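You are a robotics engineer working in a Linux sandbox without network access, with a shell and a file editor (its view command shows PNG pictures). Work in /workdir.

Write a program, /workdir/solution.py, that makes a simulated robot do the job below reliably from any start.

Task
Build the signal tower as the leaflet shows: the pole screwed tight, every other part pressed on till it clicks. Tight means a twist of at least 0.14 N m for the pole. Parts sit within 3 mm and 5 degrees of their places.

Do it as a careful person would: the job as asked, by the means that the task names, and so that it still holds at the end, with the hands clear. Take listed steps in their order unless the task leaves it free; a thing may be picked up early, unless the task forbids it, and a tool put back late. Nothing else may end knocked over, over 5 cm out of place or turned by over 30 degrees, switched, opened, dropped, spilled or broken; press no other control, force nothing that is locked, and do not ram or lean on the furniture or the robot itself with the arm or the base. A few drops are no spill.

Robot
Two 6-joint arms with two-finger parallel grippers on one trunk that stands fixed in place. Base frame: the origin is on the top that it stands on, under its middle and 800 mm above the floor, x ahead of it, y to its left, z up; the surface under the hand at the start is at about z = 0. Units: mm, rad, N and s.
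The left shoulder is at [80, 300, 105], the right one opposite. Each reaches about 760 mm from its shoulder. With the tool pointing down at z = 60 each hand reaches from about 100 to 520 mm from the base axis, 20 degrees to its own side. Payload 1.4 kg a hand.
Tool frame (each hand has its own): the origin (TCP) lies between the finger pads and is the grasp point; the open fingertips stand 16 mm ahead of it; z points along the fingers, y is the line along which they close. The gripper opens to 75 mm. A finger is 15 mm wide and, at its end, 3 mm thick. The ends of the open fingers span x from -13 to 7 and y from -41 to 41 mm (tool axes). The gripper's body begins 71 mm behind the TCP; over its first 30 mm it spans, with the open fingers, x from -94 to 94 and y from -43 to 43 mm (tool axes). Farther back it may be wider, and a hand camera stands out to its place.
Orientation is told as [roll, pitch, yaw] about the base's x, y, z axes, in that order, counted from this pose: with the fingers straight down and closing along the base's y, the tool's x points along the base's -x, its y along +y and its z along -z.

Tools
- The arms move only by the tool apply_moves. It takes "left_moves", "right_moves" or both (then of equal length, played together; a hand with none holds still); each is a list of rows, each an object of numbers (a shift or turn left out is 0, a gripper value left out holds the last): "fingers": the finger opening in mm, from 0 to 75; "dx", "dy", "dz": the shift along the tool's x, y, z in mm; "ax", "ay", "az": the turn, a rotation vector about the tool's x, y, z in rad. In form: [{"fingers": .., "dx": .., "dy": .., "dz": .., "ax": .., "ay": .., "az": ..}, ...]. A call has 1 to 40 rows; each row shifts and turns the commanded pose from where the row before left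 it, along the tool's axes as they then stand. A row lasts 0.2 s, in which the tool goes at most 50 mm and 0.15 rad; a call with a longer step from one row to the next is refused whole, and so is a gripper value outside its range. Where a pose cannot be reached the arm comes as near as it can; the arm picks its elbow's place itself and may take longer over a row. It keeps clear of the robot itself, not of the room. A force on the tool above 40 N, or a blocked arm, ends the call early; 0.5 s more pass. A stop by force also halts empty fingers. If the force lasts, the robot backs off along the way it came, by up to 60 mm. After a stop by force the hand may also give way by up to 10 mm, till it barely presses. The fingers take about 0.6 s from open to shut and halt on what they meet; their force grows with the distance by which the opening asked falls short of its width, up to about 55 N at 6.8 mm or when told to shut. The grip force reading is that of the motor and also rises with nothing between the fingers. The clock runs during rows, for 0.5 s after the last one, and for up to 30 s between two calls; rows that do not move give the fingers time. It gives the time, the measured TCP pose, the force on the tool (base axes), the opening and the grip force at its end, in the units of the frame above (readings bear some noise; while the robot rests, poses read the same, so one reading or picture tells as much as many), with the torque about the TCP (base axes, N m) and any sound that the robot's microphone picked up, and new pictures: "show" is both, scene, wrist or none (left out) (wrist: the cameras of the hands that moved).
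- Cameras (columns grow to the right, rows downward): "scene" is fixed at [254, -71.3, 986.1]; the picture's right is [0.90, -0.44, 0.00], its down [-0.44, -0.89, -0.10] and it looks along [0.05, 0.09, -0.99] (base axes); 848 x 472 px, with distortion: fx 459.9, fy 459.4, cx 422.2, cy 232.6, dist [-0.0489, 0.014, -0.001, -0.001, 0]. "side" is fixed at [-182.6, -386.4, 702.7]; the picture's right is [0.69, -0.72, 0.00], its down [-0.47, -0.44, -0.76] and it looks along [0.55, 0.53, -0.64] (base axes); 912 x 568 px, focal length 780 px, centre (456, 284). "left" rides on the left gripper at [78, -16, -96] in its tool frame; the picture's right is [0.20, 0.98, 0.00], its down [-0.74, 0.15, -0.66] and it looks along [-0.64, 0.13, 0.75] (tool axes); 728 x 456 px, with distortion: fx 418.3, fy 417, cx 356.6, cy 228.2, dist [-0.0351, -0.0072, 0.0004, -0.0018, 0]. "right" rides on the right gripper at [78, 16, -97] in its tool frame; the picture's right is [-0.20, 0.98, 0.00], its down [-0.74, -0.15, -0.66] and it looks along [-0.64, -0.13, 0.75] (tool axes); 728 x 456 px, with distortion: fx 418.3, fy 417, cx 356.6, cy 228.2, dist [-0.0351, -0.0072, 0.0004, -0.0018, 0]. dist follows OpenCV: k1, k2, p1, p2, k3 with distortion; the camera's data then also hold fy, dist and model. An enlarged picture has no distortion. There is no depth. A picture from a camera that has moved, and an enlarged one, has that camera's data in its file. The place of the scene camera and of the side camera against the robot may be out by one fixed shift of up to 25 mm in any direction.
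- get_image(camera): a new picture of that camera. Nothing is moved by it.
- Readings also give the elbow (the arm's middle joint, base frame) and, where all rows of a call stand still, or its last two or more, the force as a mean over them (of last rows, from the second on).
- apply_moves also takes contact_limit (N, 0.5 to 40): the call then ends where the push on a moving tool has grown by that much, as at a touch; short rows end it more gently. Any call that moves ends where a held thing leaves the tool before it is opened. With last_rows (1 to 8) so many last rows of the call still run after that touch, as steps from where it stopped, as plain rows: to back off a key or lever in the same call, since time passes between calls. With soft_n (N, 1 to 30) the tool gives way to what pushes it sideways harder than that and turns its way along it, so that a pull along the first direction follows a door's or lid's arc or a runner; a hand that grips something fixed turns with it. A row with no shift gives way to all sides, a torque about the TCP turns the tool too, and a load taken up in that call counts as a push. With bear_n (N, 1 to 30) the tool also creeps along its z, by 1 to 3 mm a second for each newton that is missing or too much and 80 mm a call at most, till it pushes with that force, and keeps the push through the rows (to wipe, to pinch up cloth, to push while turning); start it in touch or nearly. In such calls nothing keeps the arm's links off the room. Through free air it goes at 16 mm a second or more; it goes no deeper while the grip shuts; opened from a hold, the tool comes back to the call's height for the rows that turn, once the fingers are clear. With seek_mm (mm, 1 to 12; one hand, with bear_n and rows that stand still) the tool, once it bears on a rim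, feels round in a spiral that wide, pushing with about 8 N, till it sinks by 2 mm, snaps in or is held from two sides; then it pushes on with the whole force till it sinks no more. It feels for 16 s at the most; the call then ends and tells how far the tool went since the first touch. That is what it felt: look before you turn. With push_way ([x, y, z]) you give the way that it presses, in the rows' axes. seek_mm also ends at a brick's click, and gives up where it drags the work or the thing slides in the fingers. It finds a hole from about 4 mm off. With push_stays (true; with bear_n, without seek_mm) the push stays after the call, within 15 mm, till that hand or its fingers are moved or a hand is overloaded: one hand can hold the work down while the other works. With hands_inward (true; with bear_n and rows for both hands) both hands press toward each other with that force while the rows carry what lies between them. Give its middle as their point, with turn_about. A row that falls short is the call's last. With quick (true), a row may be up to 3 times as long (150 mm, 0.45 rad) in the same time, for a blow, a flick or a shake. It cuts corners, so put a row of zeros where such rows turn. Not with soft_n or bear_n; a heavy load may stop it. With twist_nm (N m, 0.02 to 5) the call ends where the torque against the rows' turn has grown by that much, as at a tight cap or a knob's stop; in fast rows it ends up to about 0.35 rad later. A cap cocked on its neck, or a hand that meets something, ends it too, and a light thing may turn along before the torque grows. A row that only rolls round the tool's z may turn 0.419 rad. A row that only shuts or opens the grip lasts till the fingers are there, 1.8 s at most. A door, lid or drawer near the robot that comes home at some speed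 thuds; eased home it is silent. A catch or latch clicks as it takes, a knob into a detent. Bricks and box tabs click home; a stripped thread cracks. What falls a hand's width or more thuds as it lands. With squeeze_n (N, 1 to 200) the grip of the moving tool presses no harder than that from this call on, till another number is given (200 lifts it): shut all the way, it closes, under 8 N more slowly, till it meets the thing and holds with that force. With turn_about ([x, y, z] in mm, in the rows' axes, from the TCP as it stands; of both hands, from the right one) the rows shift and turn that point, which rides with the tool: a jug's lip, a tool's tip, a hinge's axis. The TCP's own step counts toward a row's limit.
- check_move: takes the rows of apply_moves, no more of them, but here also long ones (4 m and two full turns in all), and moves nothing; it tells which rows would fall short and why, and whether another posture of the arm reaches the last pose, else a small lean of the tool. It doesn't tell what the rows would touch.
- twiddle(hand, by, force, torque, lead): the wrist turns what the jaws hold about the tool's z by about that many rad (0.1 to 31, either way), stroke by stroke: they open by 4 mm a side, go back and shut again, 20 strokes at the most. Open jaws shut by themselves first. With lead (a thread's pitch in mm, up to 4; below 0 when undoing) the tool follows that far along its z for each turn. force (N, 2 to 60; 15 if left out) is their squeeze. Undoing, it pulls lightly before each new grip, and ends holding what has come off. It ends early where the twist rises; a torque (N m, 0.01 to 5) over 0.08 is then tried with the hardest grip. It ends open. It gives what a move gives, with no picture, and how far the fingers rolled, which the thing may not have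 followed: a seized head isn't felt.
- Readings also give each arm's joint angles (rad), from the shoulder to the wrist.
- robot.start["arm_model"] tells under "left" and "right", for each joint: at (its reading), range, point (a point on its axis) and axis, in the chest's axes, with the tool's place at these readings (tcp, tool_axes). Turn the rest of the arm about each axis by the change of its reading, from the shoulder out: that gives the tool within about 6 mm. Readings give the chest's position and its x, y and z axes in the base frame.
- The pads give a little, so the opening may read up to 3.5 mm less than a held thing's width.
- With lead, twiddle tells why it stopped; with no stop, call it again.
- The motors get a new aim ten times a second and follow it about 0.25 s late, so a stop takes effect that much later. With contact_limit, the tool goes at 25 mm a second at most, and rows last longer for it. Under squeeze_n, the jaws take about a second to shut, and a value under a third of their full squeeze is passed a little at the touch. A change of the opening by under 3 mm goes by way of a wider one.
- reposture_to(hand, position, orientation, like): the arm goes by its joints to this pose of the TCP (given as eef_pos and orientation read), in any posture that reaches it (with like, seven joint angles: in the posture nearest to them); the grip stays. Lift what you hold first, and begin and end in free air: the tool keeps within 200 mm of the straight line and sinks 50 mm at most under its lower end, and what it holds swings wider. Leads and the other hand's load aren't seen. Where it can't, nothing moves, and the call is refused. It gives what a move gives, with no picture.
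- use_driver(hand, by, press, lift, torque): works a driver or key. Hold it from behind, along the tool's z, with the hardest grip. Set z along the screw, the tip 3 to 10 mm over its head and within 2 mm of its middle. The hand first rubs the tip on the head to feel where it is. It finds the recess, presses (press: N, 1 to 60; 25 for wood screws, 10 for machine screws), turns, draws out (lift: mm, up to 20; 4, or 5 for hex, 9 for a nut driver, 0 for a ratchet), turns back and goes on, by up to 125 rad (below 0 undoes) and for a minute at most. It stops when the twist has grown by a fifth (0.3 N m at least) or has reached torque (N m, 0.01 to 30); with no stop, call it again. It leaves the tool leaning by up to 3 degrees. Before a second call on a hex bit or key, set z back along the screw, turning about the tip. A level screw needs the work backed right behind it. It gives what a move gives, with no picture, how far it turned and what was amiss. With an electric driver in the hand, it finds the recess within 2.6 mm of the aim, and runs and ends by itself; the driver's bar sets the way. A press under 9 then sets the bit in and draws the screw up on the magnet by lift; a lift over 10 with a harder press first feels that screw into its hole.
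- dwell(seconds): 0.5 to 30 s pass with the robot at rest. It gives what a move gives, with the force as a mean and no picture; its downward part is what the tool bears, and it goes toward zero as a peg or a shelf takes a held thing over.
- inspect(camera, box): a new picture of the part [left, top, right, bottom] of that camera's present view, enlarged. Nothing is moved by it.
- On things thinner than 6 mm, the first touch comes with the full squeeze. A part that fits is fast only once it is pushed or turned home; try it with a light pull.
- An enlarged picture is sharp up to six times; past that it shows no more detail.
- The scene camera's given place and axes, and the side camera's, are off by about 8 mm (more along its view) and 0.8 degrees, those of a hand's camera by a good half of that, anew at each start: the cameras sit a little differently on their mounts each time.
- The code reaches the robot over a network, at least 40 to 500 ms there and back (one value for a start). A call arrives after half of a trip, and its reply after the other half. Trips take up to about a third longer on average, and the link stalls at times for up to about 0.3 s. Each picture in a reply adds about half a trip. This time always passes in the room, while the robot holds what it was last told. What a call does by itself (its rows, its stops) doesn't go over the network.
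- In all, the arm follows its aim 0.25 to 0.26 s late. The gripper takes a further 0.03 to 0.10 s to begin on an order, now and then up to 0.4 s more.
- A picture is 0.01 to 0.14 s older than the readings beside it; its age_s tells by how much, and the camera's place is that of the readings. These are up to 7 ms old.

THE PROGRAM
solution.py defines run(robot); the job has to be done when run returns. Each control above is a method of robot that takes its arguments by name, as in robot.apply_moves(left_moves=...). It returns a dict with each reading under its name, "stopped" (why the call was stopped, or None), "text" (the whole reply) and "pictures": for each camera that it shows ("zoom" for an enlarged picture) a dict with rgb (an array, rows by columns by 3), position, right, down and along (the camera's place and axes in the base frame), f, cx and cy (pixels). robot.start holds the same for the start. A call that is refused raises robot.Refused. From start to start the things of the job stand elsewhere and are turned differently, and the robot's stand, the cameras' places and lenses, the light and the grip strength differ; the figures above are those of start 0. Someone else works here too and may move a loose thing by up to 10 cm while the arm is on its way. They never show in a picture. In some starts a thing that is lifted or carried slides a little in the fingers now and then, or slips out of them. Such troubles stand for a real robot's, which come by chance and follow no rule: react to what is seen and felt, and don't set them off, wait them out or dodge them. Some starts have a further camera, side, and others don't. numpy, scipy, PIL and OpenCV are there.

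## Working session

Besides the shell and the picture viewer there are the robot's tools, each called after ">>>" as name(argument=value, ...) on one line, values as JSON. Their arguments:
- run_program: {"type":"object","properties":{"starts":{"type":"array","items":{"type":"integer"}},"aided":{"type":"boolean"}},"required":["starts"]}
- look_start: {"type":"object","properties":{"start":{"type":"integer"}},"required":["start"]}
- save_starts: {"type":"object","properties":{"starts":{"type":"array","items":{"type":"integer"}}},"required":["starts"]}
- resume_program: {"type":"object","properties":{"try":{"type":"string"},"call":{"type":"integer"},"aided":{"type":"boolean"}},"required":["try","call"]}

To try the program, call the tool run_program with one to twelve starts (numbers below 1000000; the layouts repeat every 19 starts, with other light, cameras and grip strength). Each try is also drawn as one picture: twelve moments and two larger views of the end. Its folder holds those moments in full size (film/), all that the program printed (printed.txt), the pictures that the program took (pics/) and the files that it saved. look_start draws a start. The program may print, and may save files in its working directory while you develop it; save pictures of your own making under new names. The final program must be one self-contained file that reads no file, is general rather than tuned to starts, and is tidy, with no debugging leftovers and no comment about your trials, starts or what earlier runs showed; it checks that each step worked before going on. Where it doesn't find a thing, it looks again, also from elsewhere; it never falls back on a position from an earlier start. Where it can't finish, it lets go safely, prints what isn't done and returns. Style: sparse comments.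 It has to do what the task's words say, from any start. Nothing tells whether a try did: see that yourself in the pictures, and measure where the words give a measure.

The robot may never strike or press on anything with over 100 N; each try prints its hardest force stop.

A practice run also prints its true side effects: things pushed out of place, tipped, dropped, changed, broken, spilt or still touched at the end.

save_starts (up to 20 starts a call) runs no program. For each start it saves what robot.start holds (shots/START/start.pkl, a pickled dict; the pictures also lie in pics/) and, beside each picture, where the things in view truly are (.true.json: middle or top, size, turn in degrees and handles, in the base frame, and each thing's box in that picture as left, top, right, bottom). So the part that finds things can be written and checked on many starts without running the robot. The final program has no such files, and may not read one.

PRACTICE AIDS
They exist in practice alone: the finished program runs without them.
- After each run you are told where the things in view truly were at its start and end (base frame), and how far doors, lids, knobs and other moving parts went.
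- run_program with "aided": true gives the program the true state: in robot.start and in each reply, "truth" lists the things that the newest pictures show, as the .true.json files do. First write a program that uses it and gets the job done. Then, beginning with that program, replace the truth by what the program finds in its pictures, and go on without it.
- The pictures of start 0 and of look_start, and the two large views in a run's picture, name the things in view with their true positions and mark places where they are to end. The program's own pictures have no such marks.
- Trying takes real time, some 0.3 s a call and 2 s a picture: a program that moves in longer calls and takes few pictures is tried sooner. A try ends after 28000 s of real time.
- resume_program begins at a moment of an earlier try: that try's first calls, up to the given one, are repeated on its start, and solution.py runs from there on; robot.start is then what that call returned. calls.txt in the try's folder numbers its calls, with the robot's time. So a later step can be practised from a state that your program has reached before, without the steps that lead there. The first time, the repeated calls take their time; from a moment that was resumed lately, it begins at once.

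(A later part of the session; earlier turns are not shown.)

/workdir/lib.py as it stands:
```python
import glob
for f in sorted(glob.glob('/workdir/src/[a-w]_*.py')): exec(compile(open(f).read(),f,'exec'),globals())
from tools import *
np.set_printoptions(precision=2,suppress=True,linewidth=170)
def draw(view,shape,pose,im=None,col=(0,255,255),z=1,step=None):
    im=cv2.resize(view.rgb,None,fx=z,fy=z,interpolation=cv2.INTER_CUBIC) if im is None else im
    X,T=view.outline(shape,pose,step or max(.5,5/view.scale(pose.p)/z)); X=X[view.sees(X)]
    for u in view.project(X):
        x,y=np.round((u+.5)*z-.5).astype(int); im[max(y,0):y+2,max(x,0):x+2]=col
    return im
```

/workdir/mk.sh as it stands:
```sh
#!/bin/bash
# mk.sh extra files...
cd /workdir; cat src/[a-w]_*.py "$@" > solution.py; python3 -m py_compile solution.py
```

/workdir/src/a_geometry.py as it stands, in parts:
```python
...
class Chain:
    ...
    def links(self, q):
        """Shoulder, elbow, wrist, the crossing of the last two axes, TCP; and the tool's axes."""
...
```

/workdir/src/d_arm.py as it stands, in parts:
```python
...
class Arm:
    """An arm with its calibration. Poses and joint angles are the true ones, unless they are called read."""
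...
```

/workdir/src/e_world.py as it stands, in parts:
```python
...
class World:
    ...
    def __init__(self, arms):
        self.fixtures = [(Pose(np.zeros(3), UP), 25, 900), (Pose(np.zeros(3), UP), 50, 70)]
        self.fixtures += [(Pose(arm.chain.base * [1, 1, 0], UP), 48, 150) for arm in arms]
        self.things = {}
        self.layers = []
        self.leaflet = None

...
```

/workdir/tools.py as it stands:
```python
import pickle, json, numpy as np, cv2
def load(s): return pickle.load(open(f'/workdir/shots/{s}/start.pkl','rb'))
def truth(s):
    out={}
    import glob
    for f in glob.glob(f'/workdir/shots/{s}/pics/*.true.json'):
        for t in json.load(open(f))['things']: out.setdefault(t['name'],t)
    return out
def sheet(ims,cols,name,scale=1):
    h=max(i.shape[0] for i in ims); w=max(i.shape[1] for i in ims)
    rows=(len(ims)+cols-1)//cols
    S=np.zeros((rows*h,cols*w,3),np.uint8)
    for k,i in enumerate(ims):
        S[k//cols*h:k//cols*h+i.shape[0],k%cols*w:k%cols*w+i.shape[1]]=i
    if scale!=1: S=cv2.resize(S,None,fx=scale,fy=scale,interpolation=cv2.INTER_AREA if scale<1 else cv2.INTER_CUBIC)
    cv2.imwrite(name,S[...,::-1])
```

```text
cal 106.1 p [ 184.  -134.4  216.1] z [26.7 13.2] dq [-29  -3 -36  24  26  11] F [0.2, -0.4, -0.8] [0.02, -0.04, 0.0] open 74.9 0.2  ['head pan, tilt: [0.314, 1.016]']
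   q [ 1.46 -0.5   1.95  1.38 -0.44  1.13]
    [-24.11  28.75   0.25] [ 2.94 -1.53] 0.99 [-4.55 -2.87 21.17] 0.6
cal 110.3 p [ 295.4 -134.4  116.7] z [-15.2  27.7] dq [-26  25 -12   6  24  18] F [-1.4, 0.0, 0.0] [-0.01, 0.0, -0.01] open 74.9 0.0  ['head pan, tilt: [0.314, 1.016]']
   q [0.39 0.06 1.82 1.33 0.61 1.92]
    [-2.58 27.24 15.36] [-1.48 -3.77] 0.89 [-7.45 -2.9  17.76] 0.93
cal 116.9 p [264.8 -35.9 118.5] z [-22.2  17.5] dq [-6 10  2  5  4 -2] F [-0.8, -0.5, -0.9] [0.04, -0.01, 0.0] open 74.9 0.1  ['head pan, tilt: [0.314, 1.016]']
   q [ 0.57  0.41  1.54  1.39  0.49 -1.06]
    [0.26 9.46 0.59] [ 0.3  -4.45] 0.91 [-7.71 -3.   17.45] 0.88
right [-0.39 -0.54  1.69  0.97 -2.78 -0.87] [ 1.58 -5.48 -4.4 ] [-0.34  0.22 -0.37] 0.9788385624445604 [-5.38 -2.56  0.  ]
  res [-1.16 -0.38 -0.82] [0.24 0.79]
  res [2.51 2.02 1.18] [0.71 0.32]
  res [1.06 0.32 0.28] [ 0.68 -0.16]
  res [-0.44 -0.06 -0.26] [1.1  0.19]
  res [2.1  0.61 1.09] [0.71 0.3 ]
  res [-1.08 -0.61  0.26] [-0.37 -0.58]
  res [-1.99 -1.64  0.02] [ 0.52 -0.57]
green lens 121.1 p [411.93 -83.5  110.07] z [3.6 2. ] dq [-17   6   9   5   2   4] F [-2.1, -1.4, -0.6] [-0.04, -0.03, 0.01] open 74.9 0.0  ['head pan, tilt: [0.314, 1.016]']
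green lens 124.5 p [ 387.52 -111.11   95.22] z [22.6 12.4] dq [ -6 -18  31 -17  10   4] F [1.7, 1.2, 0.2] [-0.04, -0.01, 0.0] open 74.9 0.1  ['head pan, tilt: [0.314, 1.016]']
yellow lens 127.9 p [400.51  26.66 104.24] z [-2.3 17.2] dq [ -7 -28  62 -27  20  -8] F [3.5, 1.1, 0.6] [-0.04, 0.04, 0.0] open 74.9 0.1  ['head pan, tilt: [0.314, 1.016]']
yellow lens 131.7 p [369.68  20.65  91.31] z [18.2 18.2] dq [ -6 -17  19  -7   7  -1] F [2.3, 1.0, 1.1] [0.03, 0.03, 0.01] open 74.9 0.0  ['head pan, tilt: [0.314, 1.016]']
red lens 135.2 p [ 287.71 -186.35  114.92] z [3.9 1.2] dq [-28 -10   2  26  13   3] F [0.3, 1.4, 0.2] [0.04, 0.04, 0.03] open 74.9 0.2  ['head pan, tilt: [0.314, 1.016]']
red lens 138.0 p [ 250.53 -184.56  102.78] z [29.2 -2.9] dq [ -5 -18  12   7   4 -13] F [0.6, 0.9, 0.2] [0.01, 0.03, 0.05] open 74.9 0.1  ['head pan, tilt: [0.314, 1.016]']
parked 143.9 p [  74.96 -620.9   228.43] z [  1.6 -38.6] dq [-24  14 -21   5   2  18] F [0.6, 2.0, -2.3] [-0.06, 0.0, 0.0] open 74.9 0.0  ['head pan, tilt: [0.314, 1.016]']
cpu 17.666899009999998

start 7: the program ran to its end; ended at 141 s after 74 calls; force stops 0; side effects: none; picture: runs/015_start7/film.png
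truly, at the start (base frame, mm): tower foot middle [290.0, 73.0, 17.0], turned -101.0 degrees; pole middle [478.0, 306.0, 43.0], turned -120.0 degrees; terminal unit middle [484.0, 178.0, 26.0], turned 114.0 degrees; green plug-in lamp middle [397.0, 183.0, 16.0], turned -91.0 degrees; green lens middle [284.0, -39.0, 24.0], turned -4.0 degrees; yellow plug-in lamp middle [351.0, 310.0, 28.0], turned 124.0 degrees; yellow lens middle [214.0, -52.0, 30.0], turned 101.0 degrees; red plug-in lamp middle [321.0, 234.0, 28.0], turned 56.0 degrees; red lens middle [374.0, -197.0, 36.0], turned -74.0 degrees; top cover middle [213.0, 214.0, 17.0], turned -41.0 degrees; clear spacer middle [390.0, -295.0, 16.0], turned -90.0 degrees; clear spacer middle [390.0, -295.0, 9.0], turned -90.0 degrees; white diode module middle [390.0, -351.0, 25.0], turned -90.0 degrees; resistor module middle [363.0, -323.0, 10.0], turned 0.0 degrees; lamp board middle [360.0, 266.0, 12.0], turned -90.0 degrees; power lead middle [355.0, -250.0, 10.0]
truly, at the end (base frame, mm): tower foot middle [290.0, 73.0, 17.0], turned -101.0 degrees; pole middle [478.0, 306.0, 43.0], turned -120.0 degrees; terminal unit middle [484.0, 178.0, 26.0], turned 114.0 degrees; green plug-in lamp middle [397.0, 183.0, 16.0], turned -91.0 degrees; green lens middle [284.0, -39.0, 24.0], turned -4.0 degrees; yellow plug-in lamp middle [351.0, 310.0, 28.0], turned 124.0 degrees; yellow lens middle [214.0, -52.0, 30.0], turned 101.0 degrees; red plug-in lamp middle [321.0, 234.0, 28.0], turned 56.0 degrees; red lens middle [374.0, -197.0, 36.0], turned -74.0 degrees; top cover middle [213.0, 214.0, 17.0], turned -41.0 degrees; fan switch module middle [251.0, 590.0, 16.0], turned -90.0 degrees; speed knob middle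 [251.0, 534.0, 25.0], turned to -0.0 degrees (shut 0.0, open 180.0); speed control module middle [251.0, 534.0, 10.0], turned -90.0 degrees; battery block middle [279.0, 632.0, 16.0], turned -90.0 degrees; three-stud link middle [279.0, 506.0, 16.0], turned 0.0 degrees; three-stud link middle [307.0, 590.0, 16.0], turned -90.0 degrees
truly, parts that move: speed knob turns from 0 (shut) to 180 (open) degrees: -0 at the start, -0 to -0 on the way, -0 at the end; fan switch slides from 0 (shut) to 6 (open) mm: 0 at the start, 0 to 0 on the way, 0 at the end; fan turns from 0 (shut) to 360 (open) degrees: -0 at the start, -0 to -0 on the way, -0 at the end; slide switch slides from 0 (shut) to 6 (open) mm: 0 at the start, 0 to 0 on the way, 0 at the end
 [-0.02, 0.03, 0.01] open 74.8 0.0  
   q [ 1.39 -0.25  2.27  0.49 -0.5  -1.88]
    [0.86 8.99 7.19] [ 0.48 -2.86] 0.92 [-0.5  -4.52 17.42] 0.92
cal 104.4 p [226.6  -6.1 154. ] z [ 9.9 16.3] dq [ -5  13   5 -10   0   5] F [-0.4, -0.1, -0.1] [-0.04, 0.0, 0.02] open 74.8 0.1  
   q [ 1.05  0.12  1.6   1.09 -0.01 -0.03]
    [ 8.25 12.31  4.3 ] [ 0.09 -1.1 ] 0.93 [-0.55 -4.54 17.47] 0.95
cal 108.4 p [314.3 -49.5 127.2] z [-24.4  36.5] dq [ -3  18 -17  13  15  12] F [-2.0, -0.1, -0.9] [-0.08, 0.02, -0.01] open 74.8 0.1  
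   q [0.42 0.59 1.33 1.43 0.87 0.1 ]
    [ 1.18  4.25 -7.01] [-0.38  0.77] 0.94 [-0.64 -4.54 17.55] 0.95
cal 114.7 p [269.6 -53.  121.5] z [20.3 32.9] dq [  3 -13  11  -7  -1   9] F [1.2, 0.9, 0.0] [0.0, 0.01, -0.01] open 74.8 0.0  
   q [ 1.   -0.44  2.44  0.4   0.01  1.59]
    [ 2.02 15.8  11.49] [-0.59 -0.8 ] 0.86 [-0.6  -4.5  17.55] 0.92
cal 117.9 p [ 313.9 -130.3  150.1] z [ 4.4 34.6] dq [ -7  11 -21  17  11  11] F [-1.0, 0.3, -2.3] [0.0, -0.05, 0.0] open 74.8 0.0  
   q [ 0.42 -0.25  2.01  1.    0.55  1.75]
    [ 8.04 11.96  2.8 ] [-0.89  0.47] 0.85 [ 0.31 -4.48 18.37] 0.85
right [-0.24 -0.08  1.13  0.56  0.84  1.71] [ 3.94 -1.2  -0.29] [-0.47 -0.03 -0.12] 0.979142070107748 [-6.69  2.48  0.  ]
  res [-0.39 -0.26  0.3 ] [-0.17  0.25]
  res [-0.55 -0.39  0.46] [0.1  0.36]
  res [ 0.71 -0.12  0.49] [ 0.57 -0.1 ]
  res [ 1.07  1.33 -0.12] [ 0.72 -0.08]
  res [ 0.03 -0.98  0.55] [-0.07 -0.02]
  res [-1.28  0.43 -0.22] [-0.01  0.47]
  res [ 0.33  0.16 -0.91] [-0.07  0.07]
green lens 121.8 p [282.34 -50.25 105.37] z [1.9 3.1] dq [  0  10 -14  15  -9  -8] F [-0.8, -1.2, -1.1] [0.01, 0.0, -0.04] open 74.8 0.1  
green lens 124.9 p [ 227.69 -109.1   106.23] z [20.6 24.8] dq [ -2 -10  12 -13  -9  -6] F [0.6, 0.7, 0.3] [0.01, 0.0, 0.01] open 74.8 0.1  
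yellow lens 127.8 p [206.05 -64.72 112.16] z [2.2 2.7] dq [  3  14 -15   9   7  -5] F [-0.7, -1.6, -0.6] [-0.01, -0.03, 0.01] open 74.8 0.1  
yellow lens 130.2 p [188.87 -89.87  99.13] z [13.9 21.5] dq [-2 -8  5 -5  8  3] F [0.1, 0.9, 0.5] [-0.03, -0.02, 0.0] open 74.8 0.1  
red lens 133.4 p [ 357.18 -198.78  117.6 ] z [3.5 0.8] dq [ -7  22 -30  17   6   2] F [-1.8, -1.1, -1.0] [-0.03, -0.01, 0.0] open 74.8 0.1  
red lens 136.1 p [ 320.29 -211.53   99.67] z [30.8  9.9] dq [ -5  -6  12 -18   5   2] F [0.2, 0.4, 1.1] [0.04, 0.0, 0.03] open 74.8 0.0  
parked 141.1 p [  70.59 -624.89  228.21] z [  0.9 -38.9] dq [-15   6 -19  18   9   4] F [0.5, 0.5, -0.5] [0.01, 0.01, 0.02] open 74.8 0.0  
cpu 17.536730905

start 8: the program ran to its end; ended at 145 s after 74 calls; force stops 0; side effects: none; picture: runs/015_start8/film.png
truly, at the start (base frame, mm): tower foot middle [240.0, 44.0, 17.0], turned -40.0 degrees; pole middle [316.0, 296.0, 43.0], turned 30.0 degrees; terminal unit middle [233.0, 328.0, 28.0], turned 75.0 degrees; green plug-in lamp middle [407.0, 188.0, 28.0], turned -106.0 degrees; green lens middle [407.0, 48.0, 24.0], turned -136.0 degrees; yellow plug-in lamp middle [488.0, 215.0, 28.0], turned 119.0 degrees; yellow lens middle [358.0, -94.0, 36.0], turned -78.0 degrees; red plug-in lamp middle [511.0, 299.0, 16.0], turned -24.0 degrees; red lens middle [343.0, -191.0, 36.0], turned -76.0 degrees; top cover middle [386.0, 264.0, 21.0], turned 121.0 degrees; clear spacer middle [390.0, -295.0, 16.0], turned -90.0 degrees; clear spacer middle [390.0, -295.0, 9.0], turned -90.0 degrees; white diode module middle [390.0, -351.0, 25.0], turned -90.0 degrees; lamp board middle [362.0, 252.0, 12.0], turned -88.0 degrees; resistor module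 middle [363.0, -323.0, 10.0], turned 0.0 degrees; power lead middle [355.0, -250.0, 10.0]
truly, at the end (base frame, mm): tower foot middle [240.0, 44.0, 17.0], turned -40.0 degrees; pole middle [316.0, 296.0, 43.0], turned 30.0 degrees; terminal unit middle [233.0, 328.0, 28.0], turned 75.0 degrees; green plug-in lamp middle [407.0, 188.0, 28.0], turned -106.0 degrees; green lens middle [407.0, 48.0, 24.0], turned -136.0 degrees; yellow plug-in lamp middle [488.0, 215.0, 28.0], turned 119.0 degrees; yellow lens middle [358.0, -94.0, 36.0], turned -78.0 degrees; red plug-in lamp middle [511.0, 299.0, 16.0], turned -24.0 degrees; red lens middle [343.0, -191.0, 36.0], turned -76.0 degrees; top cover middle [386.0, 264.0, 21.0], turned 121.0 degrees; fan switch module middle [251.0, 590.0, 16.0], turned -90.0 degrees; speed knob middle [251.0, 534.0, 25.0], turned to -0.0 degrees (shut 0.0, open 180.0); speed control module middle [251.0, 534.0, 10.0], turned -90.0 degrees; battery block middle [279.0, 632.0, 16.0], turned -90.0 degrees; three-stud link middle [307.0, 590.0, 16.0], turned -90.0 degrees; three-stud link middle [279.0, 506.0, 16.0], turned 0.0 degrees
truly, parts that move: fan turns from 0 (shut) to 360 (open) degrees: -0 at the start, -0 to -0 on the way, -0 at the end; speed knob turns from 0 (shut) to 180 (open) degrees: -0 at the start, -0 to -0 on the way, -0 at the end; fan switch slides from 0 (shut) to 6 (open) mm: 0 at the start, 0 to 0 on the way, 0 at the end
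 0.7] [-0.02, -0.03, 0.0] open 75.1 0.0  
   q [ 1.55 -0.51  2.47  0.59 -0.55  1.18]
    [10.03 18.19 11.66] [-1.22 -2.52] 0.93 [ 0.24 -2.96 24.59] 0.9
cal 105.8 p [ 289.7 -139.   171.8] z [-1.2 28.8] dq [ -1   9 -16  10   9   3] F [-0.7, -0.3, -2.0] [-0.04, 0.0, -0.02] open 75.1 0.0  
   q [ 0.48 -0.21  1.85  1.26  0.48  1.8 ]
    [ 14.21   7.58 -13.42] [-1.69  2.25] 0.94 [ 0.53 -2.94 24.78] 0.9
cal 109.3 p [229.4  37.1 121.7] z [14.1 -4.1] dq [ 5  8 -7  3 -8 -8] F [-0.2, -2.0, -0.2] [0.0, -0.01, 0.02] open 75.1 0.0  
   q [ 1.33  0.43  1.38  1.34 -0.27  1.32]
    [ 6.59 13.71 -3.36] [-3.56 -1.76] 0.92 [ 0.61 -2.96 24.51] 0.9
cal 116.5 p [185.9 -49.6 141.8] z [ 4.5 40. ] dq [-8 -6 12 -8 11 -6] F [0.3, 1.5, -0.3] [-0.03, -0.01, 0.04] open 75.1 0.0  
   q [ 0.66 -0.46  2.39  0.6   0.53 -1.21]
    [ 9.03  7.82 -6.91] [0.21 0.91] 0.92 [ 0.37 -2.99 24.69] 0.9
cal 120.3 p [152.2  66.7 154.9] z [17.9  2.9] dq [  2  16 -20  10  -4  -4] F [0.4, -2.0, -0.6] [0.01, 0.02, -0.01] open 75.1 0.1  
   q [ 1.35  0.27  1.39  1.36 -0.3  -1.84]
    [ 8.69 11.24 -1.77] [-1.78 -2.59] 0.91 [ 0.43 -2.98 24.6 ] 0.95
right [-0.34 -0.3   1.13  0.89  2.75  3.46] [ 1.83  4.36 -5.67] [-0.54  0.21  0.22] 0.9845423027912699 [-10.15   4.41   0.  ]
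  res [-2.02  0.12  0.34] [0.02 0.47]
  res [-0.27  0.63 -0.34] [-0.08 -0.14]
  res [-0.07 -0.04 -0.05] [0.16 0.79]
  res [ 0.64  0.79 -0.29] [-0.32  0.16]
  res [-0.68 -0.49 -0.48] [ 0.45 -0.18]
  res [ 1.24 -1.58  0.51] [0.08 0.36]
  res [0.68 0.23 0.69] [ 0.6  -0.49]
green lens 124.4 p [385.87  42.66 108.91] z [8.1 7.7] dq [-7  9  1 -5  7  7] F [-2.4, -1.6, -0.9] [0.0, 0.01, -0.01] open 75.1 0.0  
green lens 128.1 p [375.53  17.07  89.88] z [17.8 17.8] dq [  4 -22  20 -15  -2   8] F [1.1, 0.9, 0.7] [-0.04, 0.02, 0.01] open 75.1 0.1  
yellow lens 131.1 p [345.75 -99.59 116.96] z [2.7 2.2] dq [  0   7 -15  15  -5  -2] F [0.8, 0.7, 0.1] [0.0, 0.01, -0.02] open 75.1 0.0  
yellow lens 133.7 p [ 312.92 -122.88  101.07] z [26.7 18.5] dq [  0 -10  20 -18   0   2] F [0.9, 0.9, 0.5] [-0.04, 0.01, 0.02] open 75.1 0.1  
red lens 136.9 p [ 326.01 -191.86  118.66] z [2.9 1.4] dq [-10  15 -15   4  -4   2] F [-1.6, -0.8, -1.4] [0.01, -0.05, 0.03] open 75.1 0.0  
red lens 139.5 p [ 292.02 -208.78   99.42] z [30.3 11.7] dq [ -1 -12  13  -9   0  -2] F [0.8, -0.8, 0.4] [-0.03, 0.03, -0.01] open 75.1 0.1  
parked 144.6 p [  66.81 -624.78  228.83] z [  1.1 -38.7] dq [  2   2 -11  10  -6  -5] F [0.1, 2.2, -1.0] [-0.06, -0.02, 0.02] open 75.1 0.0  
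cpu 17.64730702

start 10: the program ran to its end; ended at 126 s after 76 calls; force stops 0; side effects: none; picture: runs/015_start10/film.png
truly, at the start (base frame, mm): tower foot middle [385.0, 24.0, 17.0], turned 87.0 degrees; pole middle [176.0, 204.0, 12.0], turned 99.0 degrees; terminal unit middle [372.0, 246.0, 31.0], turned 152.0 degrees; green plug-in lamp middle [470.0, 362.0, 8.0], turned 39.0 degrees; green lens middle [483.0, -182.0, 36.0], turned 64.0 degrees; yellow plug-in lamp middle [467.0, 279.0, 28.0], turned -10.0 degrees; yellow lens middle [222.0, -60.0, 30.0], turned 58.0 degrees; red plug-in lamp middle [475.0, 201.0, 28.0], turned -67.0 degrees; red lens middle [320.0, -189.0, 36.0], turned 40.0 degrees; top cover middle [296.0, 324.0, 21.0], turned -130.0 degrees; clear spacer middle [390.0, -295.0, 16.0], turned -90.0 degrees; clear spacer middle [390.0, -295.0, 9.0], turned -90.0 degrees; white diode module middle [390.0, -351.0, 25.0], turned -90.0 degrees; resistor module middle [363.0, -323.0, 10.0], turned 0.0 degrees; power lead middle [355.0, -250.0, 10.0]; lamp board middle [349.0, 258.0, 12.0], turned -87.0 degrees
truly, at the end (base frame, mm): tower foot middle [385.0, 24.0, 17.0], turned 87.0 degrees; pole middle [176.0, 204.0, 12.0], turned 99.0 degrees; terminal unit middle [372.0, 246.0, 31.0], turned 152.0 degrees; green plug-in lamp middle [470.0, 362.0, 8.0], turned 39.0 degrees; green lens middle [483.0, -182.0, 36.0], turned 64.0 degrees; yellow plug-in lamp middle [467.0, 279.0, 28.0], turned -10.0 degrees; yellow lens middle [222.0, -60.0, 30.0], turned 58.0 degrees; red plug-in lamp middle [475.0, 201.0, 28.0], turned -67.0 degrees; red lens middle [320.0, -189.0, 36.0], turned 40.0 degrees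; top cover middle [296.0, 324.0, 21.0], turned -130.0 degrees; fan switch module middle [251.0, 590.0, 16.0], turned -90.0 degrees; speed knob middle [251.0, 534.0, 25.0], turned to -0.0 degrees (shut 0.0, open 180.0); speed control module middle [251.0, 534.0, 10.0], turned -90.0 degrees; battery block middle [279.0, 632.0, 16.0], turned -90.0 degrees; three-stud link middle [279.0, 506.0, 16.0], turned 0.0 degrees; three-stud link middle [307.0, 590.0, 16.0], turned -90.0 degrees
truly, parts that move: speed knob turns from 0 (shut) to 180 (open) degrees: -0 at the start, -0 to -0 on the way, -0 at the end; fan switch slides from 0 (shut) to 6 (open) mm: 0 at the start, 0 to 0 on the way, 0 at the end; fan turns from 0 (shut) to 360 (open) degrees: -0 at the start, -0 to -0 on the way, -0 at the end; slide switch slides from 0 (shut) to 6 (open) mm: 0 at the start, 0 to 0 on the way, 0 at the end
0.3] [0.03, 0.04, 0.0] open 75.1 0.0  
   q [ 0.81  0.2   1.5   1.1  -0.01 -0.03]
    [ 5.05  3.25 -4.44] [1.16 0.16] 0.92 [ 0.64 -5.79 21.15] 0.92
cal 91.3 p [272.6  25.3 139.9] z [ 41.1 -15.8] dq [  3   8   0  -5 -13   9] F [0.3, 0.4, 0.0] [0.03, -0.01, -0.02] open 75.1 0.0  
   q [ 1.37  0.64  1.29  1.42 -0.87  0.69]
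    [ 5.81  4.88 -1.06] [1.62 0.36] 0.94 [ 0.48 -5.76 21.08] 0.88
cal 94.5 p [ 270.4 -118.3  181.3] z [37.3 15.8] dq [ 0 -7  9 -7  6  0] F [-0.5, 1.1, 0.9] [-0.04, 0.01, -0.03] open 75.1 0.0  
   q [ 1.14 -0.51  2.27  0.74 -0.49  1.27]
    [ 8.4  10.77  1.41] [0.6  0.37] 0.95 [ 0.62 -5.74 21.22] 0.95
cal 97.1 p [ 379.3 -106.9  122.8] z [12.  32.6] dq [  2  14 -11  -9   4   3] F [-1.4, 0.3, -1.6] [-0.02, 0.0, -0.01] open 75.1 0.1  
   q [ 0.46 -0.08  2.05  0.66  0.43  1.86]
    [ 5.96 13.43  1.7 ] [-0.51  0.1 ] 0.91 [ 0.52 -5.73 21.15] 0.9
cal 104.1 p [265.  -26.9 120.9] z [31.2 31.4] dq [  1  -3   9 -13  -5  -7] F [0.9, 0.5, 0.5] [-0.06, 0.0, 0.0] open 75.1 0.2  
   q [ 0.8  -0.43  2.53  0.15 -0.02 -1.58]
    [-0.01  7.15 -5.35] [ 1.24 -0.52] 0.92 [ 0.53 -5.75 21.14] 0.93
right [-0.28 -0.44  1.23 -0.79 -0.25 -0.12] [ 5.06  1.97 -2.94] [-0.57  0.33 -0.06] 0.9840398340430638 [-0.68  0.9   0.  ]
  res [-0.69  0.09 -0.8 ] [0.04 0.51]
  res [-1.18 -0.44  0.02] [-0.11  0.41]
  res [1.16 1.8  0.73] [ 0.57 -0.13]
  res [-1.8  -1.   -0.16] [1.84 0.15]
  res [ 1.13 -0.17 -0.44] [0.75 0.29]
  res [0.75 0.49 0.5 ] [-0.3   0.04]
  res [ 0.24 -0.32  0.87] [ 0.7  -0.14]
green lens 107.8 p [ 454.2  -183.04  116.76] z [18.3  4.7] dq [  4  16 -13   2   5  -4] F [-1.6, -0.8, -1.2] [-0.02, -0.03, 0.0] open 75.1 0.1  
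green lens 111.4 p [ 431.01 -194.77   96.16] z [31.1  8.7] dq [  1 -16  12  -8   0   5] F [0.4, -0.1, 0.9] [0.01, 0.01, 0.0] open 75.1 0.1  
yellow lens 114.3 p [211.31 -71.59 108.4 ] z [1.6 2.5] dq [ -1   7 -23  16   0   4] F [-0.3, -1.2, -1.0] [-0.03, -0.01, -0.04] open 75.1 0.1  
yellow lens 116.2 p [195.39 -95.49  99.12] z [14.3 21.4] dq [  2 -10   6   0  -3   5] F [0.6, 0.8, -0.4] [0.03, 0.0, 0.01] open 75.1 0.1  
red lens 119.0 p [ 305.   -193.94  114.63] z [3.2 1.1] dq [ -1  15 -30  21   4  -2] F [-0.9, -1.4, -0.6] [0.0, -0.08, -0.03] open 75.1 0.0  
red lens 121.0 p [ 271.07 -184.48  102.22] z [28.2 -3.7] dq [  8 -13  11  -7 -13  -8] F [1.7, -0.3, 0.6] [0.0, 0.02, 0.01] open 75.1 0.1  
parked 126.2 p [  68.49 -619.22  228.2 ] z [  0.7 -38.1] dq [-10  11 -12 -12   8   6] F [0.0, 0.6, -1.4] [0.06, 0.02, 0.0] open 75.1 0.1  
cpu 18.491976223

start 11: the program ran to its end; ended at 126 s after 74 calls; force stops 0; side effects: none; picture: runs/015_start11/film.png
truly, at the start (base frame, mm): tower foot middle [319.0, 33.0, 17.0], turned 96.0 degrees; pole middle [222.0, 282.0, 43.0], turned -176.0 degrees; terminal unit middle [303.0, 292.0, 31.0], turned -167.0 degrees; green plug-in lamp middle [366.0, 302.0, 28.0], turned 1.0 degrees; green lens middle [410.0, -88.0, 36.0], turned -26.0 degrees; yellow plug-in lamp middle [478.0, 237.0, 20.0], turned 93.0 degrees; yellow lens middle [440.0, 79.0, 24.0], turned -80.0 degrees; red plug-in lamp middle [486.0, 204.0, 28.0], turned -133.0 degrees; red lens middle [244.0, -109.0, 36.0], turned -48.0 degrees; top cover middle [333.0, 182.0, 21.0], turned 172.0 degrees; clear spacer middle [390.0, -295.0, 16.0], turned -90.0 degrees; clear spacer middle [390.0, -295.0, 9.0], turned -90.0 degrees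; white diode module middle [390.0, -351.0, 25.0], turned -90.0 degrees; resistor module middle [363.0, -323.0, 10.0], turned 0.0 degrees; power lead middle [355.0, -250.0, 10.0]; two-stud link middle [465.0, -290.0, 8.0], turned -34.0 degrees
truly, at the end (base frame, mm): tower foot middle [319.0, 33.0, 17.0], turned 96.0 degrees; pole middle [222.0, 282.0, 43.0], turned -176.0 degrees; terminal unit middle [303.0, 292.0, 31.0], turned -167.0 degrees; green plug-in lamp middle [366.0, 302.0, 28.0], turned 1.0 degrees; green lens middle [410.0, -88.0, 36.0], turned -26.0 degrees; yellow plug-in lamp middle [478.0, 237.0, 20.0], turned 93.0 degrees; yellow lens middle [440.0, 79.0, 24.0], turned -80.0 degrees; red plug-in lamp middle [486.0, 204.0, 28.0], turned -133.0 degrees; red lens middle [244.0, -109.0, 36.0], turned -48.0 degrees; top cover middle [333.0, 182.0, 21.0], turned 172.0 degrees; fan switch module middle [251.0, 590.0, 16.0], turned -90.0 degrees; speed knob middle [251.0, 534.0, 25.0], turned to -0.0 degrees (shut 0.0, open 180.0); speed control module middle [251.0, 534.0, 10.0], turned -90.0 degrees; battery block middle [279.0, 632.0, 16.0], turned -90.0 degrees; three-stud link middle [279.0, 506.0, 16.0], turned 0.0 degrees; three-stud link middle [307.0, 590.0, 16.0], turned -90.0 degrees
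truly, parts that move: speed knob turns from 0 (shut) to 180 (open) degrees: -0 at the start, -0 to -0 on the way, -0 at the end; fan switch slides from 0 (shut) to 6 (open) mm: 0 at the start, 0 to 0 on the way, 0 at the end; fan turns from 0 (shut) to 360 (open) degrees: -0 at the start, -0 to -0 on the way, -0 at the end
04, -0.02] open 75.0 0.2  ["right hand out of reach, approached as far as the arm can: row 15 (row 15: the arm would meet the robot's body; short by 8.0 mm and 0.122 rad)", 'the right forearm leant on something, up to 6 N']
   q [ 1.84 -0.22  2.27  1.08 -0.99  0.4 ]
    [-0.79 -6.62  1.08] [1.3  1.22] 0.92 [-2.84  2.76 24.55] 0.7
cal 92.1 p [334.1 -92.2 128.7] z [ 8.6 33.7] dq [-13   2  17  -9  22  -4] F [0.3, 0.7, 0.8] [-0.05, 0.03, 0.0] open 75.0 0.0  ['the right forearm leant on something, up to 5 N']
   q [ 0.54 -0.22  2.16  0.71  0.46  1.91]
    [ 2.64 -1.98  4.48] [ 0.15 -0.14] 0.91 [-0.27  2.1  21.23] 0.62
cal 98.8 p [249.1 -50.5 140.7] z [11.5 38.3] dq [ -7  -7  14 -16  15 -26] F [1.5, 0.5, 0.4] [-0.04, 0.04, -0.01] open 75.0 0.1  
   q [ 0.54 -0.33  2.32  0.52  0.5  -1.27]
    [-8.98  1.54  5.04] [1.62 0.03] 0.91 [ 7.16 -0.34  8.87] 0.88
cal 101.5 p [194.3  14.3 121.6] z [35.  20.8] dq [  9   1  -8  15  -4 -34] F [-0.6, -1.1, -0.7] [0.02, 0.03, 0.04] open 75.0 0.2  
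   q [ 1.31 -0.31  2.31  0.52 -0.52 -1.9 ]
    [-8.4   3.22 -0.04] [2.27 0.27] 0.91 [ 7.21 -0.3   8.78] 0.87
right [-0.19 -0.15  0.68 -1.09 -0.65  0.28] [ 0.77 -0.29 11.23] [-0.49  0.21  0.37] 0.9810655352828719 [ 2.34 -0.21  0.  ]
  res [-0.62 -0.09 -0.81] [-0.05  0.68]
  res [-1.69 -0.57  0.68] [-0.03  0.23]
  res [0.99 0.57 0.81] [ 0.61 -0.04]
  res [-1.22 -0.05 -1.11] [1.24 0.5 ]
  res [0.48 0.36 0.07] [-0.2   0.06]
  res [ 0.83 -0.13  0.2 ] [0.31 0.18]
  res [ 0.74 -0.09  0.23] [ 1.03 -0.01]
green lens 105.2 p [392.27 -88.16 119.63] z [10.9  4.9] dq [-12  10  -1  11  26   3] F [-2.4, -0.6, -1.3] [0.0, 0.0, -0.03] open 75.0 0.1  
green lens 107.9 p [ 363.59 -110.26   99.57] z [28.4 16.2] dq [ -9 -11  13  -4  21  -3] F [1.1, 0.0, 0.7] [0.01, 0.03, -0.01] open 75.0 0.0  
yellow lens 111.5 p [415.21  69.87 106.69] z [14.5 13. ] dq [-11   9  -1   8  20 -14] F [-1.7, -1.9, -0.5] [0.04, -0.05, 0.03] open 75.0 0.0  
yellow lens 114.7 p [350.36  64.25 106.65] z [33.3 12. ] dq [ -4   2   2   2   7 -17] F [1.0, 1.6, 0.9] [-0.05, -0.01, 0.0] open 75.0 0.1  
red lens 117.5 p [ 236.39 -110.57  117.21] z [3.7 1.6] dq [-14  -9   7  15  27   2] F [1.2, 0.4, 0.1] [-0.02, 0.0, -0.01] open 75.0 0.1  
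red lens 119.8 p [ 197.96 -125.64  103.03] z [28.2  7.5] dq [  3  -3   2  -2   4 -15] F [-0.9, 0.8, 2.1] [0.06, 0.03, 0.01] open 75.0 0.1  
parked 125.8 p [  73.63 -624.32  226.63] z [  1.6 -38.4] dq [-18   1 -16  10  -1  20] F [0.1, 2.0, -1.5] [0.03, -0.03, -0.02] open 75.0 0.1  
cpu 17.350360086000002

start 12: the program ran to its end; ended at 156 s after 76 calls; force stops 0; side effects: none; picture: runs/015_start12/film.png
truly, at the start (base frame, mm): tower foot middle [387.0, 138.0, 17.0], turned 97.0 degrees; pole middle [398.0, 370.0, 43.0], turned -14.0 degrees; terminal unit middle [334.0, 276.0, 31.0], turned -132.0 degrees; green plug-in lamp middle [347.0, 398.0, 13.0], turned -76.0 degrees; green lens middle [446.0, 5.0, 24.0], turned -23.0 degrees; yellow plug-in lamp middle [290.0, 343.0, 28.0], turned 7.0 degrees; yellow lens middle [318.0, -75.0, 36.0], turned 16.0 degrees; red plug-in lamp middle [207.0, 283.0, 16.0], turned -109.0 degrees; red lens middle [333.0, 6.0, 24.0], turned -28.0 degrees; top cover middle [231.0, 384.0, 17.0], turned -48.0 degrees; white diode module middle [390.0, -301.0, 25.0], turned -90.0 degrees; two-stud link middle [390.0, -343.0, 16.0], turned -90.0 degrees; clear spacer middle [390.0, -245.0, 16.0], turned -90.0 degrees; resistor module middle [363.0, -273.0, 10.0], turned 0.0 degrees; lamp board middle [360.0, 316.0, 12.0], turned -90.0 degrees; clear spacer middle [390.0, -245.0, 9.0], turned -90.0 degrees
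truly, at the end (base frame, mm): tower foot middle [387.0, 138.0, 17.0], turned 97.0 degrees; pole middle [398.0, 370.0, 43.0], turned -14.0 degrees; terminal unit middle [334.0, 276.0, 31.0], turned -132.0 degrees; green plug-in lamp middle [347.0, 398.0, 13.0], turned -76.0 degrees; green lens middle [446.0, 5.0, 24.0], turned -23.0 degrees; yellow plug-in lamp middle [290.0, 343.0, 28.0], turned 7.0 degrees; yellow lens middle [318.0, -75.0, 36.0], turned 16.0 degrees; red plug-in lamp middle [207.0, 283.0, 16.0], turned -109.0 degrees; red lens middle [333.0, 6.0, 24.0], turned -28.0 degrees; top cover middle [231.0, 384.0, 17.0], turned -48.0 degrees; speed knob middle [251.0, 584.0, 25.0], turned to -0.0 degrees (shut 0.0, open 180.0); fan switch module middle [251.0, 640.0, 16.0], turned -90.0 degrees; speed control module middle [251.0, 584.0, 10.0], turned -90.0 degrees; three-stud link middle [279.0, 556.0, 16.0], turned 0.0 degrees; battery block middle [279.0, 682.0, 16.0], turned -90.0 degrees; three-stud link middle [307.0, 640.0, 16.0], turned -90.0 degrees
truly, parts that move: speed knob turns from 0 (shut) to 180 (open) degrees: -0 at the start, -0 to -0 on the way, -0 at the end; fan switch slides from 0 (shut) to 6 (open) mm: 0 at the start, 0 to 0 on the way, 0 at the end; fan turns from 0 (shut) to 360 (open) degrees: -0 at the start, -0 to -0 on the way, -0 at the end
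9] F [1.2, 0.9, 0.8] [0.01, -0.02, 0.04] open 74.7 0.0  
   q [ 0.32 -0.01  2.21  0.32  0.99 -1.01]
    [-1.04  1.21 -0.7 ] [3.26 0.06] 0.9 [ 4.77  1.69 15.18] 0.78
cal 111.7 p [206.5  34.5 147.4] z [29.1 39.2] dq [  2  -9  20 -21  -5  -4] F [0.3, 1.5, 1.0] [-0.05, 0.02, 0.06] open 74.7 0.1  
   q [ 1.11 -0.43  2.54  0.01 -0.15 -1.66]
    [ 1.44  1.46 -5.53] [ 2.88 -0.58] 0.96 [ 3.29  1.63 13.37] 0.95
cal 115.6 p [355.1 104.  177.1] z [-0.3 23.3] dq [ -6  18 -19  12  12   9] F [-2.0, -2.1, -1.2] [0.01, -0.01, -0.03] open 74.7 0.1  
   q [ 0.75  0.77  0.66  1.43  0.32 -1.39]
    [-2.87 -1.8   1.73] [ 1.99 -0.4 ] 0.96 [ 3.26  1.59 13.37] 0.9
cal 123.3 p [334.5 128.3 112.9] z [32.4 -3.9] dq [  1   1  19 -15  -6   5] F [-0.6, -1.5, -0.1] [0.0, 0.02, 0.01] open 74.7 0.1  
   q [ 1.25  0.95  0.7   1.35 -0.6   1.2 ]
    [ 0.42 -7.79  1.69] [ 1.38 -0.15] 0.93 [ 3.32  1.62 13.65] 0.88
cal 127.2 p [337.2 -67.1 142.9] z [26.6 35.4] dq [-1 -4  2 -5  5  3] F [-0.3, 0.7, 0.6] [0.02, 0.06, 0.01] open 74.7 0.0  
   q [ 0.76 -0.37  2.4   0.23  0.13  1.68]
    [ 2.29 -2.23 -7.47] [2.37 0.46] 0.85 [ 3.97  1.68 14.04] 0.87
right [ 0.12 -0.12  0.79 -1.92 -0.1   2.39] [-0.39  0.37  5.25] [-0.3  -0.27 -0.29] 0.9840080448807422 [3.73 2.29 0.  ]
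  res [-0.87  0.03  0.04] [-0.21  0.09]
  res [0.17 0.82 0.42] [0.59 0.05]
  res [ 0.4  -1.59 -0.33] [-0.13  0.37]
  res [ 0.07  0.53 -0.21] [0.78 0.03]
  res [ 0.26 -0.7   0.57] [ 0.09 -0.64]
  res [-0.83  0.43  0.  ] [ 0.93 -0.27]
  res [ 0.68  0.09 -0.68] [-0.25  0.38]
green lens 132.4 p [418.98   4.59 105.58] z [17.5 -4.5] dq [-2 12 -9  4 -7  0] F [-2.6, -3.3, -1.7] [0.03, 0.03, 0.02] open 74.7 0.2  
green lens 136.9 p [408.97 -20.87  93.37] z [20.  15.8] dq [ -3 -11  17 -17   1  -8] F [2.1, 2.1, 0.5] [-0.02, 0.0, 0.02] open 74.7 0.1  
yellow lens 139.9 p [306.67 -82.65 112.93] z [1.9 1.4] dq [ -1  -8 -11   8   3   1] F [0.8, 1.0, 0.2] [-0.04, -0.03, 0.0] open 74.7 0.1  
yellow lens 142.9 p [ 272.87 -107.8    98.56] z [24.1 21.5] dq [ -9  -6   8 -14  -1   8] F [0.9, 0.2, 1.1] [-0.01, 0.05, 0.04] open 74.7 0.0  
red lens 146.1 p [322.87  -0.98 108.81] z [2.6 2.3] dq [ 2 10 -5  3  7 -4] F [-1.9, -3.0, -1.9] [0.02, -0.06, 0.0] open 74.7 0.0  
red lens 149.2 p [268.39 -55.31 106.64] z [21.4 24.3] dq [ -3 -10  13 -13  -2  15] F [1.2, 1.4, 0.0] [0.0, 0.02, -0.02] open 74.7 0.0  
parked 155.8 p [  65.57 -624.06  227.89] z [  0.5 -38.7] dq [  2   5 -16  11   3   0] F [0.1, 0.5, -0.8] [0.01, -0.01, -0.01] open 74.7 0.1  
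cpu 17.968732271999997
```

```bash
cd /workdir && grep -hE "reach|leant|stopped|touch|meet" runs/01[45]*/printed.txt | cut -c1-330; grep -lE "reach|leant" runs/01[45]*/printed.txt; grep -B3 -A3 "reach" runs/015_start11/printed.txt | cut -c1-150; python3 - <<'E'
from lib import *
for s in range(39):
    st=load(s); print(s,st['chest position'],st.get('head pan, tilt'),list(st['pictures']),np.round(st['pictures']['scene']['position']),[np.round(st['arm_model'][h]['point'][0]).tolist() for h in('left','right')]) if s in(0,1,6,11,25,30) or 'head pan, tilt' in st else 0
E
```

```text
cal 87.8 p [ 164.8 -101.3  148.9] z [44. 10.] dq [0 0 0 0 0 0] F [0.6, 0.3, 0.7] [0.01, 0.04, -0.02] open 75.0 0.2  ["right hand out of reach, approached as far as the arm can: row 15 (row 15: the arm would meet the robot's body; short by 8.0 mm and 0.122 rad)", 'the right forearm leant on something, up to 6 N']
cal 92.1 p [334.1 -92.2 128.7] z [ 8.6 33.7] dq [-13   2  17  -9  22  -4] F [0.3, 0.7, 0.8] [-0.05, 0.03, 0.0] open 75.0 0.0  ['the right forearm leant on something, up to 5 N']
cal 102.8 p [ 148.5 -110.9  119.8] z [37.4  7.6] dq [0 0 0 0 0 0] F [0.4, 0.4, 0.4] [-0.01, 0.0, 0.01] open 74.9 0.1  ["right hand out of reach, approached as far as the arm can: row 14 (row 14: the arm would meet the robot's body; short by 7.0 mm and 0.122 rad)", 'head pan, tilt: [0.314, 1.016]']
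runs/015_start11/printed.txt
runs/015_start6/printed.txt
cal 83.2 p [250.6 -36.7 147.2] z [10.7 14.4] dq [  1 -18  14  -9  -7   0] F [0.6, 1.5, 0.9] [-0.05, 0.05, 0.0] open 75.0 0.1  
   q [ 0.94  0.06  1.67  1.09 -0.01 -0.03]
    [-6.26 -5.44  3.2 ] [1.59 0.63] 0.94 [ 7.16 -0.38  8.9 ] 0.88
cal 87.8 p [ 164.8 -101.3  148.9] z [44. 10.] dq [0 0 0 0 0 0] F [0.6, 0.3, 0.7] [0.01, 0.04, -0.02] open 75.0 0.2  ["right hand out of reach, approac
   q [ 1.84 -0.22  2.27  1.08 -0.99  0.4 ]
    [-0.79 -6.62  1.08] [1.3  1.22] 0.92 [-2.84  2.76 24.55] 0.7
cal 92.1 p [334.1 -92.2 128.7] z [ 8.6 33.7] dq [-13   2  17  -9  22  -4] F [0.3, 0.7, 0.8] [-0.05, 0.03, 0.0] open 75.0 0.0  ['the right forearm lean
0 [-0.0, -0.0, 105.2] None ['scene', 'right', 'left', 'side'] [254. -71. 986.] [[60.0, 300.0, -41.0], [60.0, -300.0, -41.0]]
1 [0.0, -0.0, 104.9] None ['scene', 'right', 'left', 'side'] [  2.  69. 956.] [[60.0, 300.0, -41.0], [60.0, -300.0, -41.0]]
6 [0.1, 0.0, 105.0] [0.314, 1.016] ['scene', 'right', 'left', 'side'] [-77.  27. 600.] [[60.0, 300.0, -41.0], [60.0, -300.0, -41.0]]
11 [-0.0, -0.0, 105.0] None ['scene', 'right', 'left', 'side'] [  36. -124.  922.] [[60.0, 300.0, -41.0], [60.0, -300.0, -41.0]]
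25 [0.2, -0.1, 105.0] None ['scene', 'right', 'left', 'side'] [-185.    1. 1228.] [[60.0, 300.0, -41.0], [60.0, -300.0, -41.0]]
30 [0.2, 0.0, 105.0] None ['scene', 'right', 'left', 'side'] [106.  -1. 955.] [[60.0, 300.0, -41.0], [60.0, -300.0, -41.0]]
```

View /workdir/runs/015_start11/film.png

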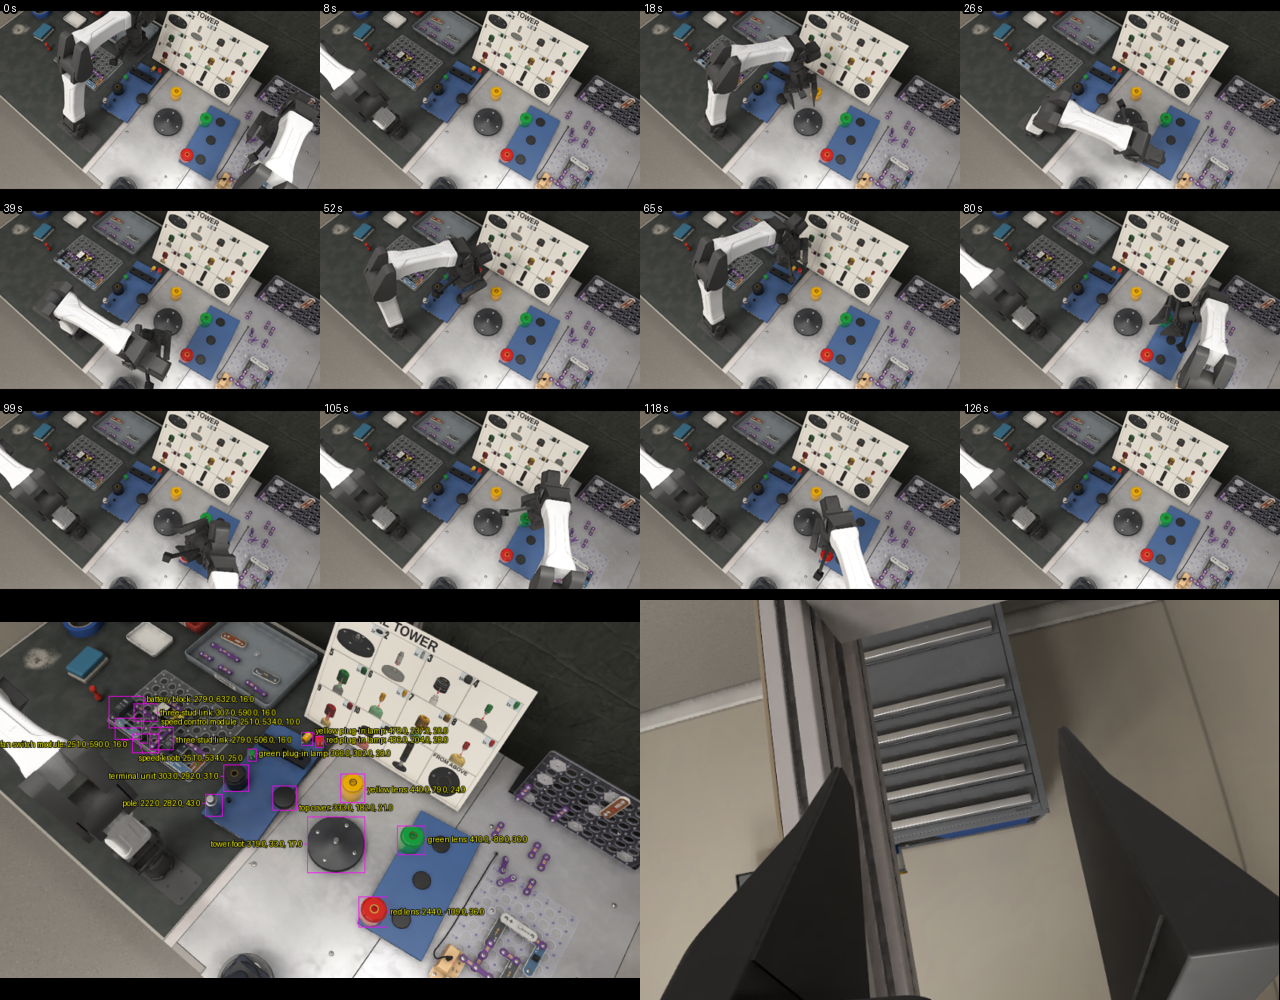

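```bash
cd /workdir && python3 - <<'E'
from lib import *
class Rb: start=load(11)
a=Arm(Rb,'right')
for q in ([1.84,-0.22,2.27,1.08,-0.99,0.4],[1.93,-0.23,2.12,1.36,-0.88,0.35]): print(np.array(a.chain.links(np.array(q))[:5]))
E
sed -i 's/(Pose(np.zeros(3), UP), 25, 900), (Pose(np.zeros(3), UP), 50, 70)/(Pose(np.zeros(3), UP), 65, 900)/' src/e_world.py
python3 - <<'E'
s=open('/workdir/src/xbase.py').read()
s=s.replace("LOG=[]\n","LOG=[]\nimport builtins\ndef print(*a):\n    with open('trace.txt','a') as f: builtins.print(*a,file=f)\n",1)
open('/workdir/src/xbase.py','w').write(s)
E
./mk.sh src/xbase.py src/x9.py
```

```text
[[  54.68 -280.72  105.  ]
 [  70.   -336.26  362.64]
 [   4.82 -100.02  302.92]
 [   4.6   -99.19  228.92]
 [ 158.22  -97.92  151.53]]
[[  52.97 -281.28  105.  ]
 [  74.13 -337.62  362.05]
 [ -14.27 -102.22  342.13]
 [ -11.45 -109.71  268.57]
 [ 135.57 -109.3   179.26]]
```

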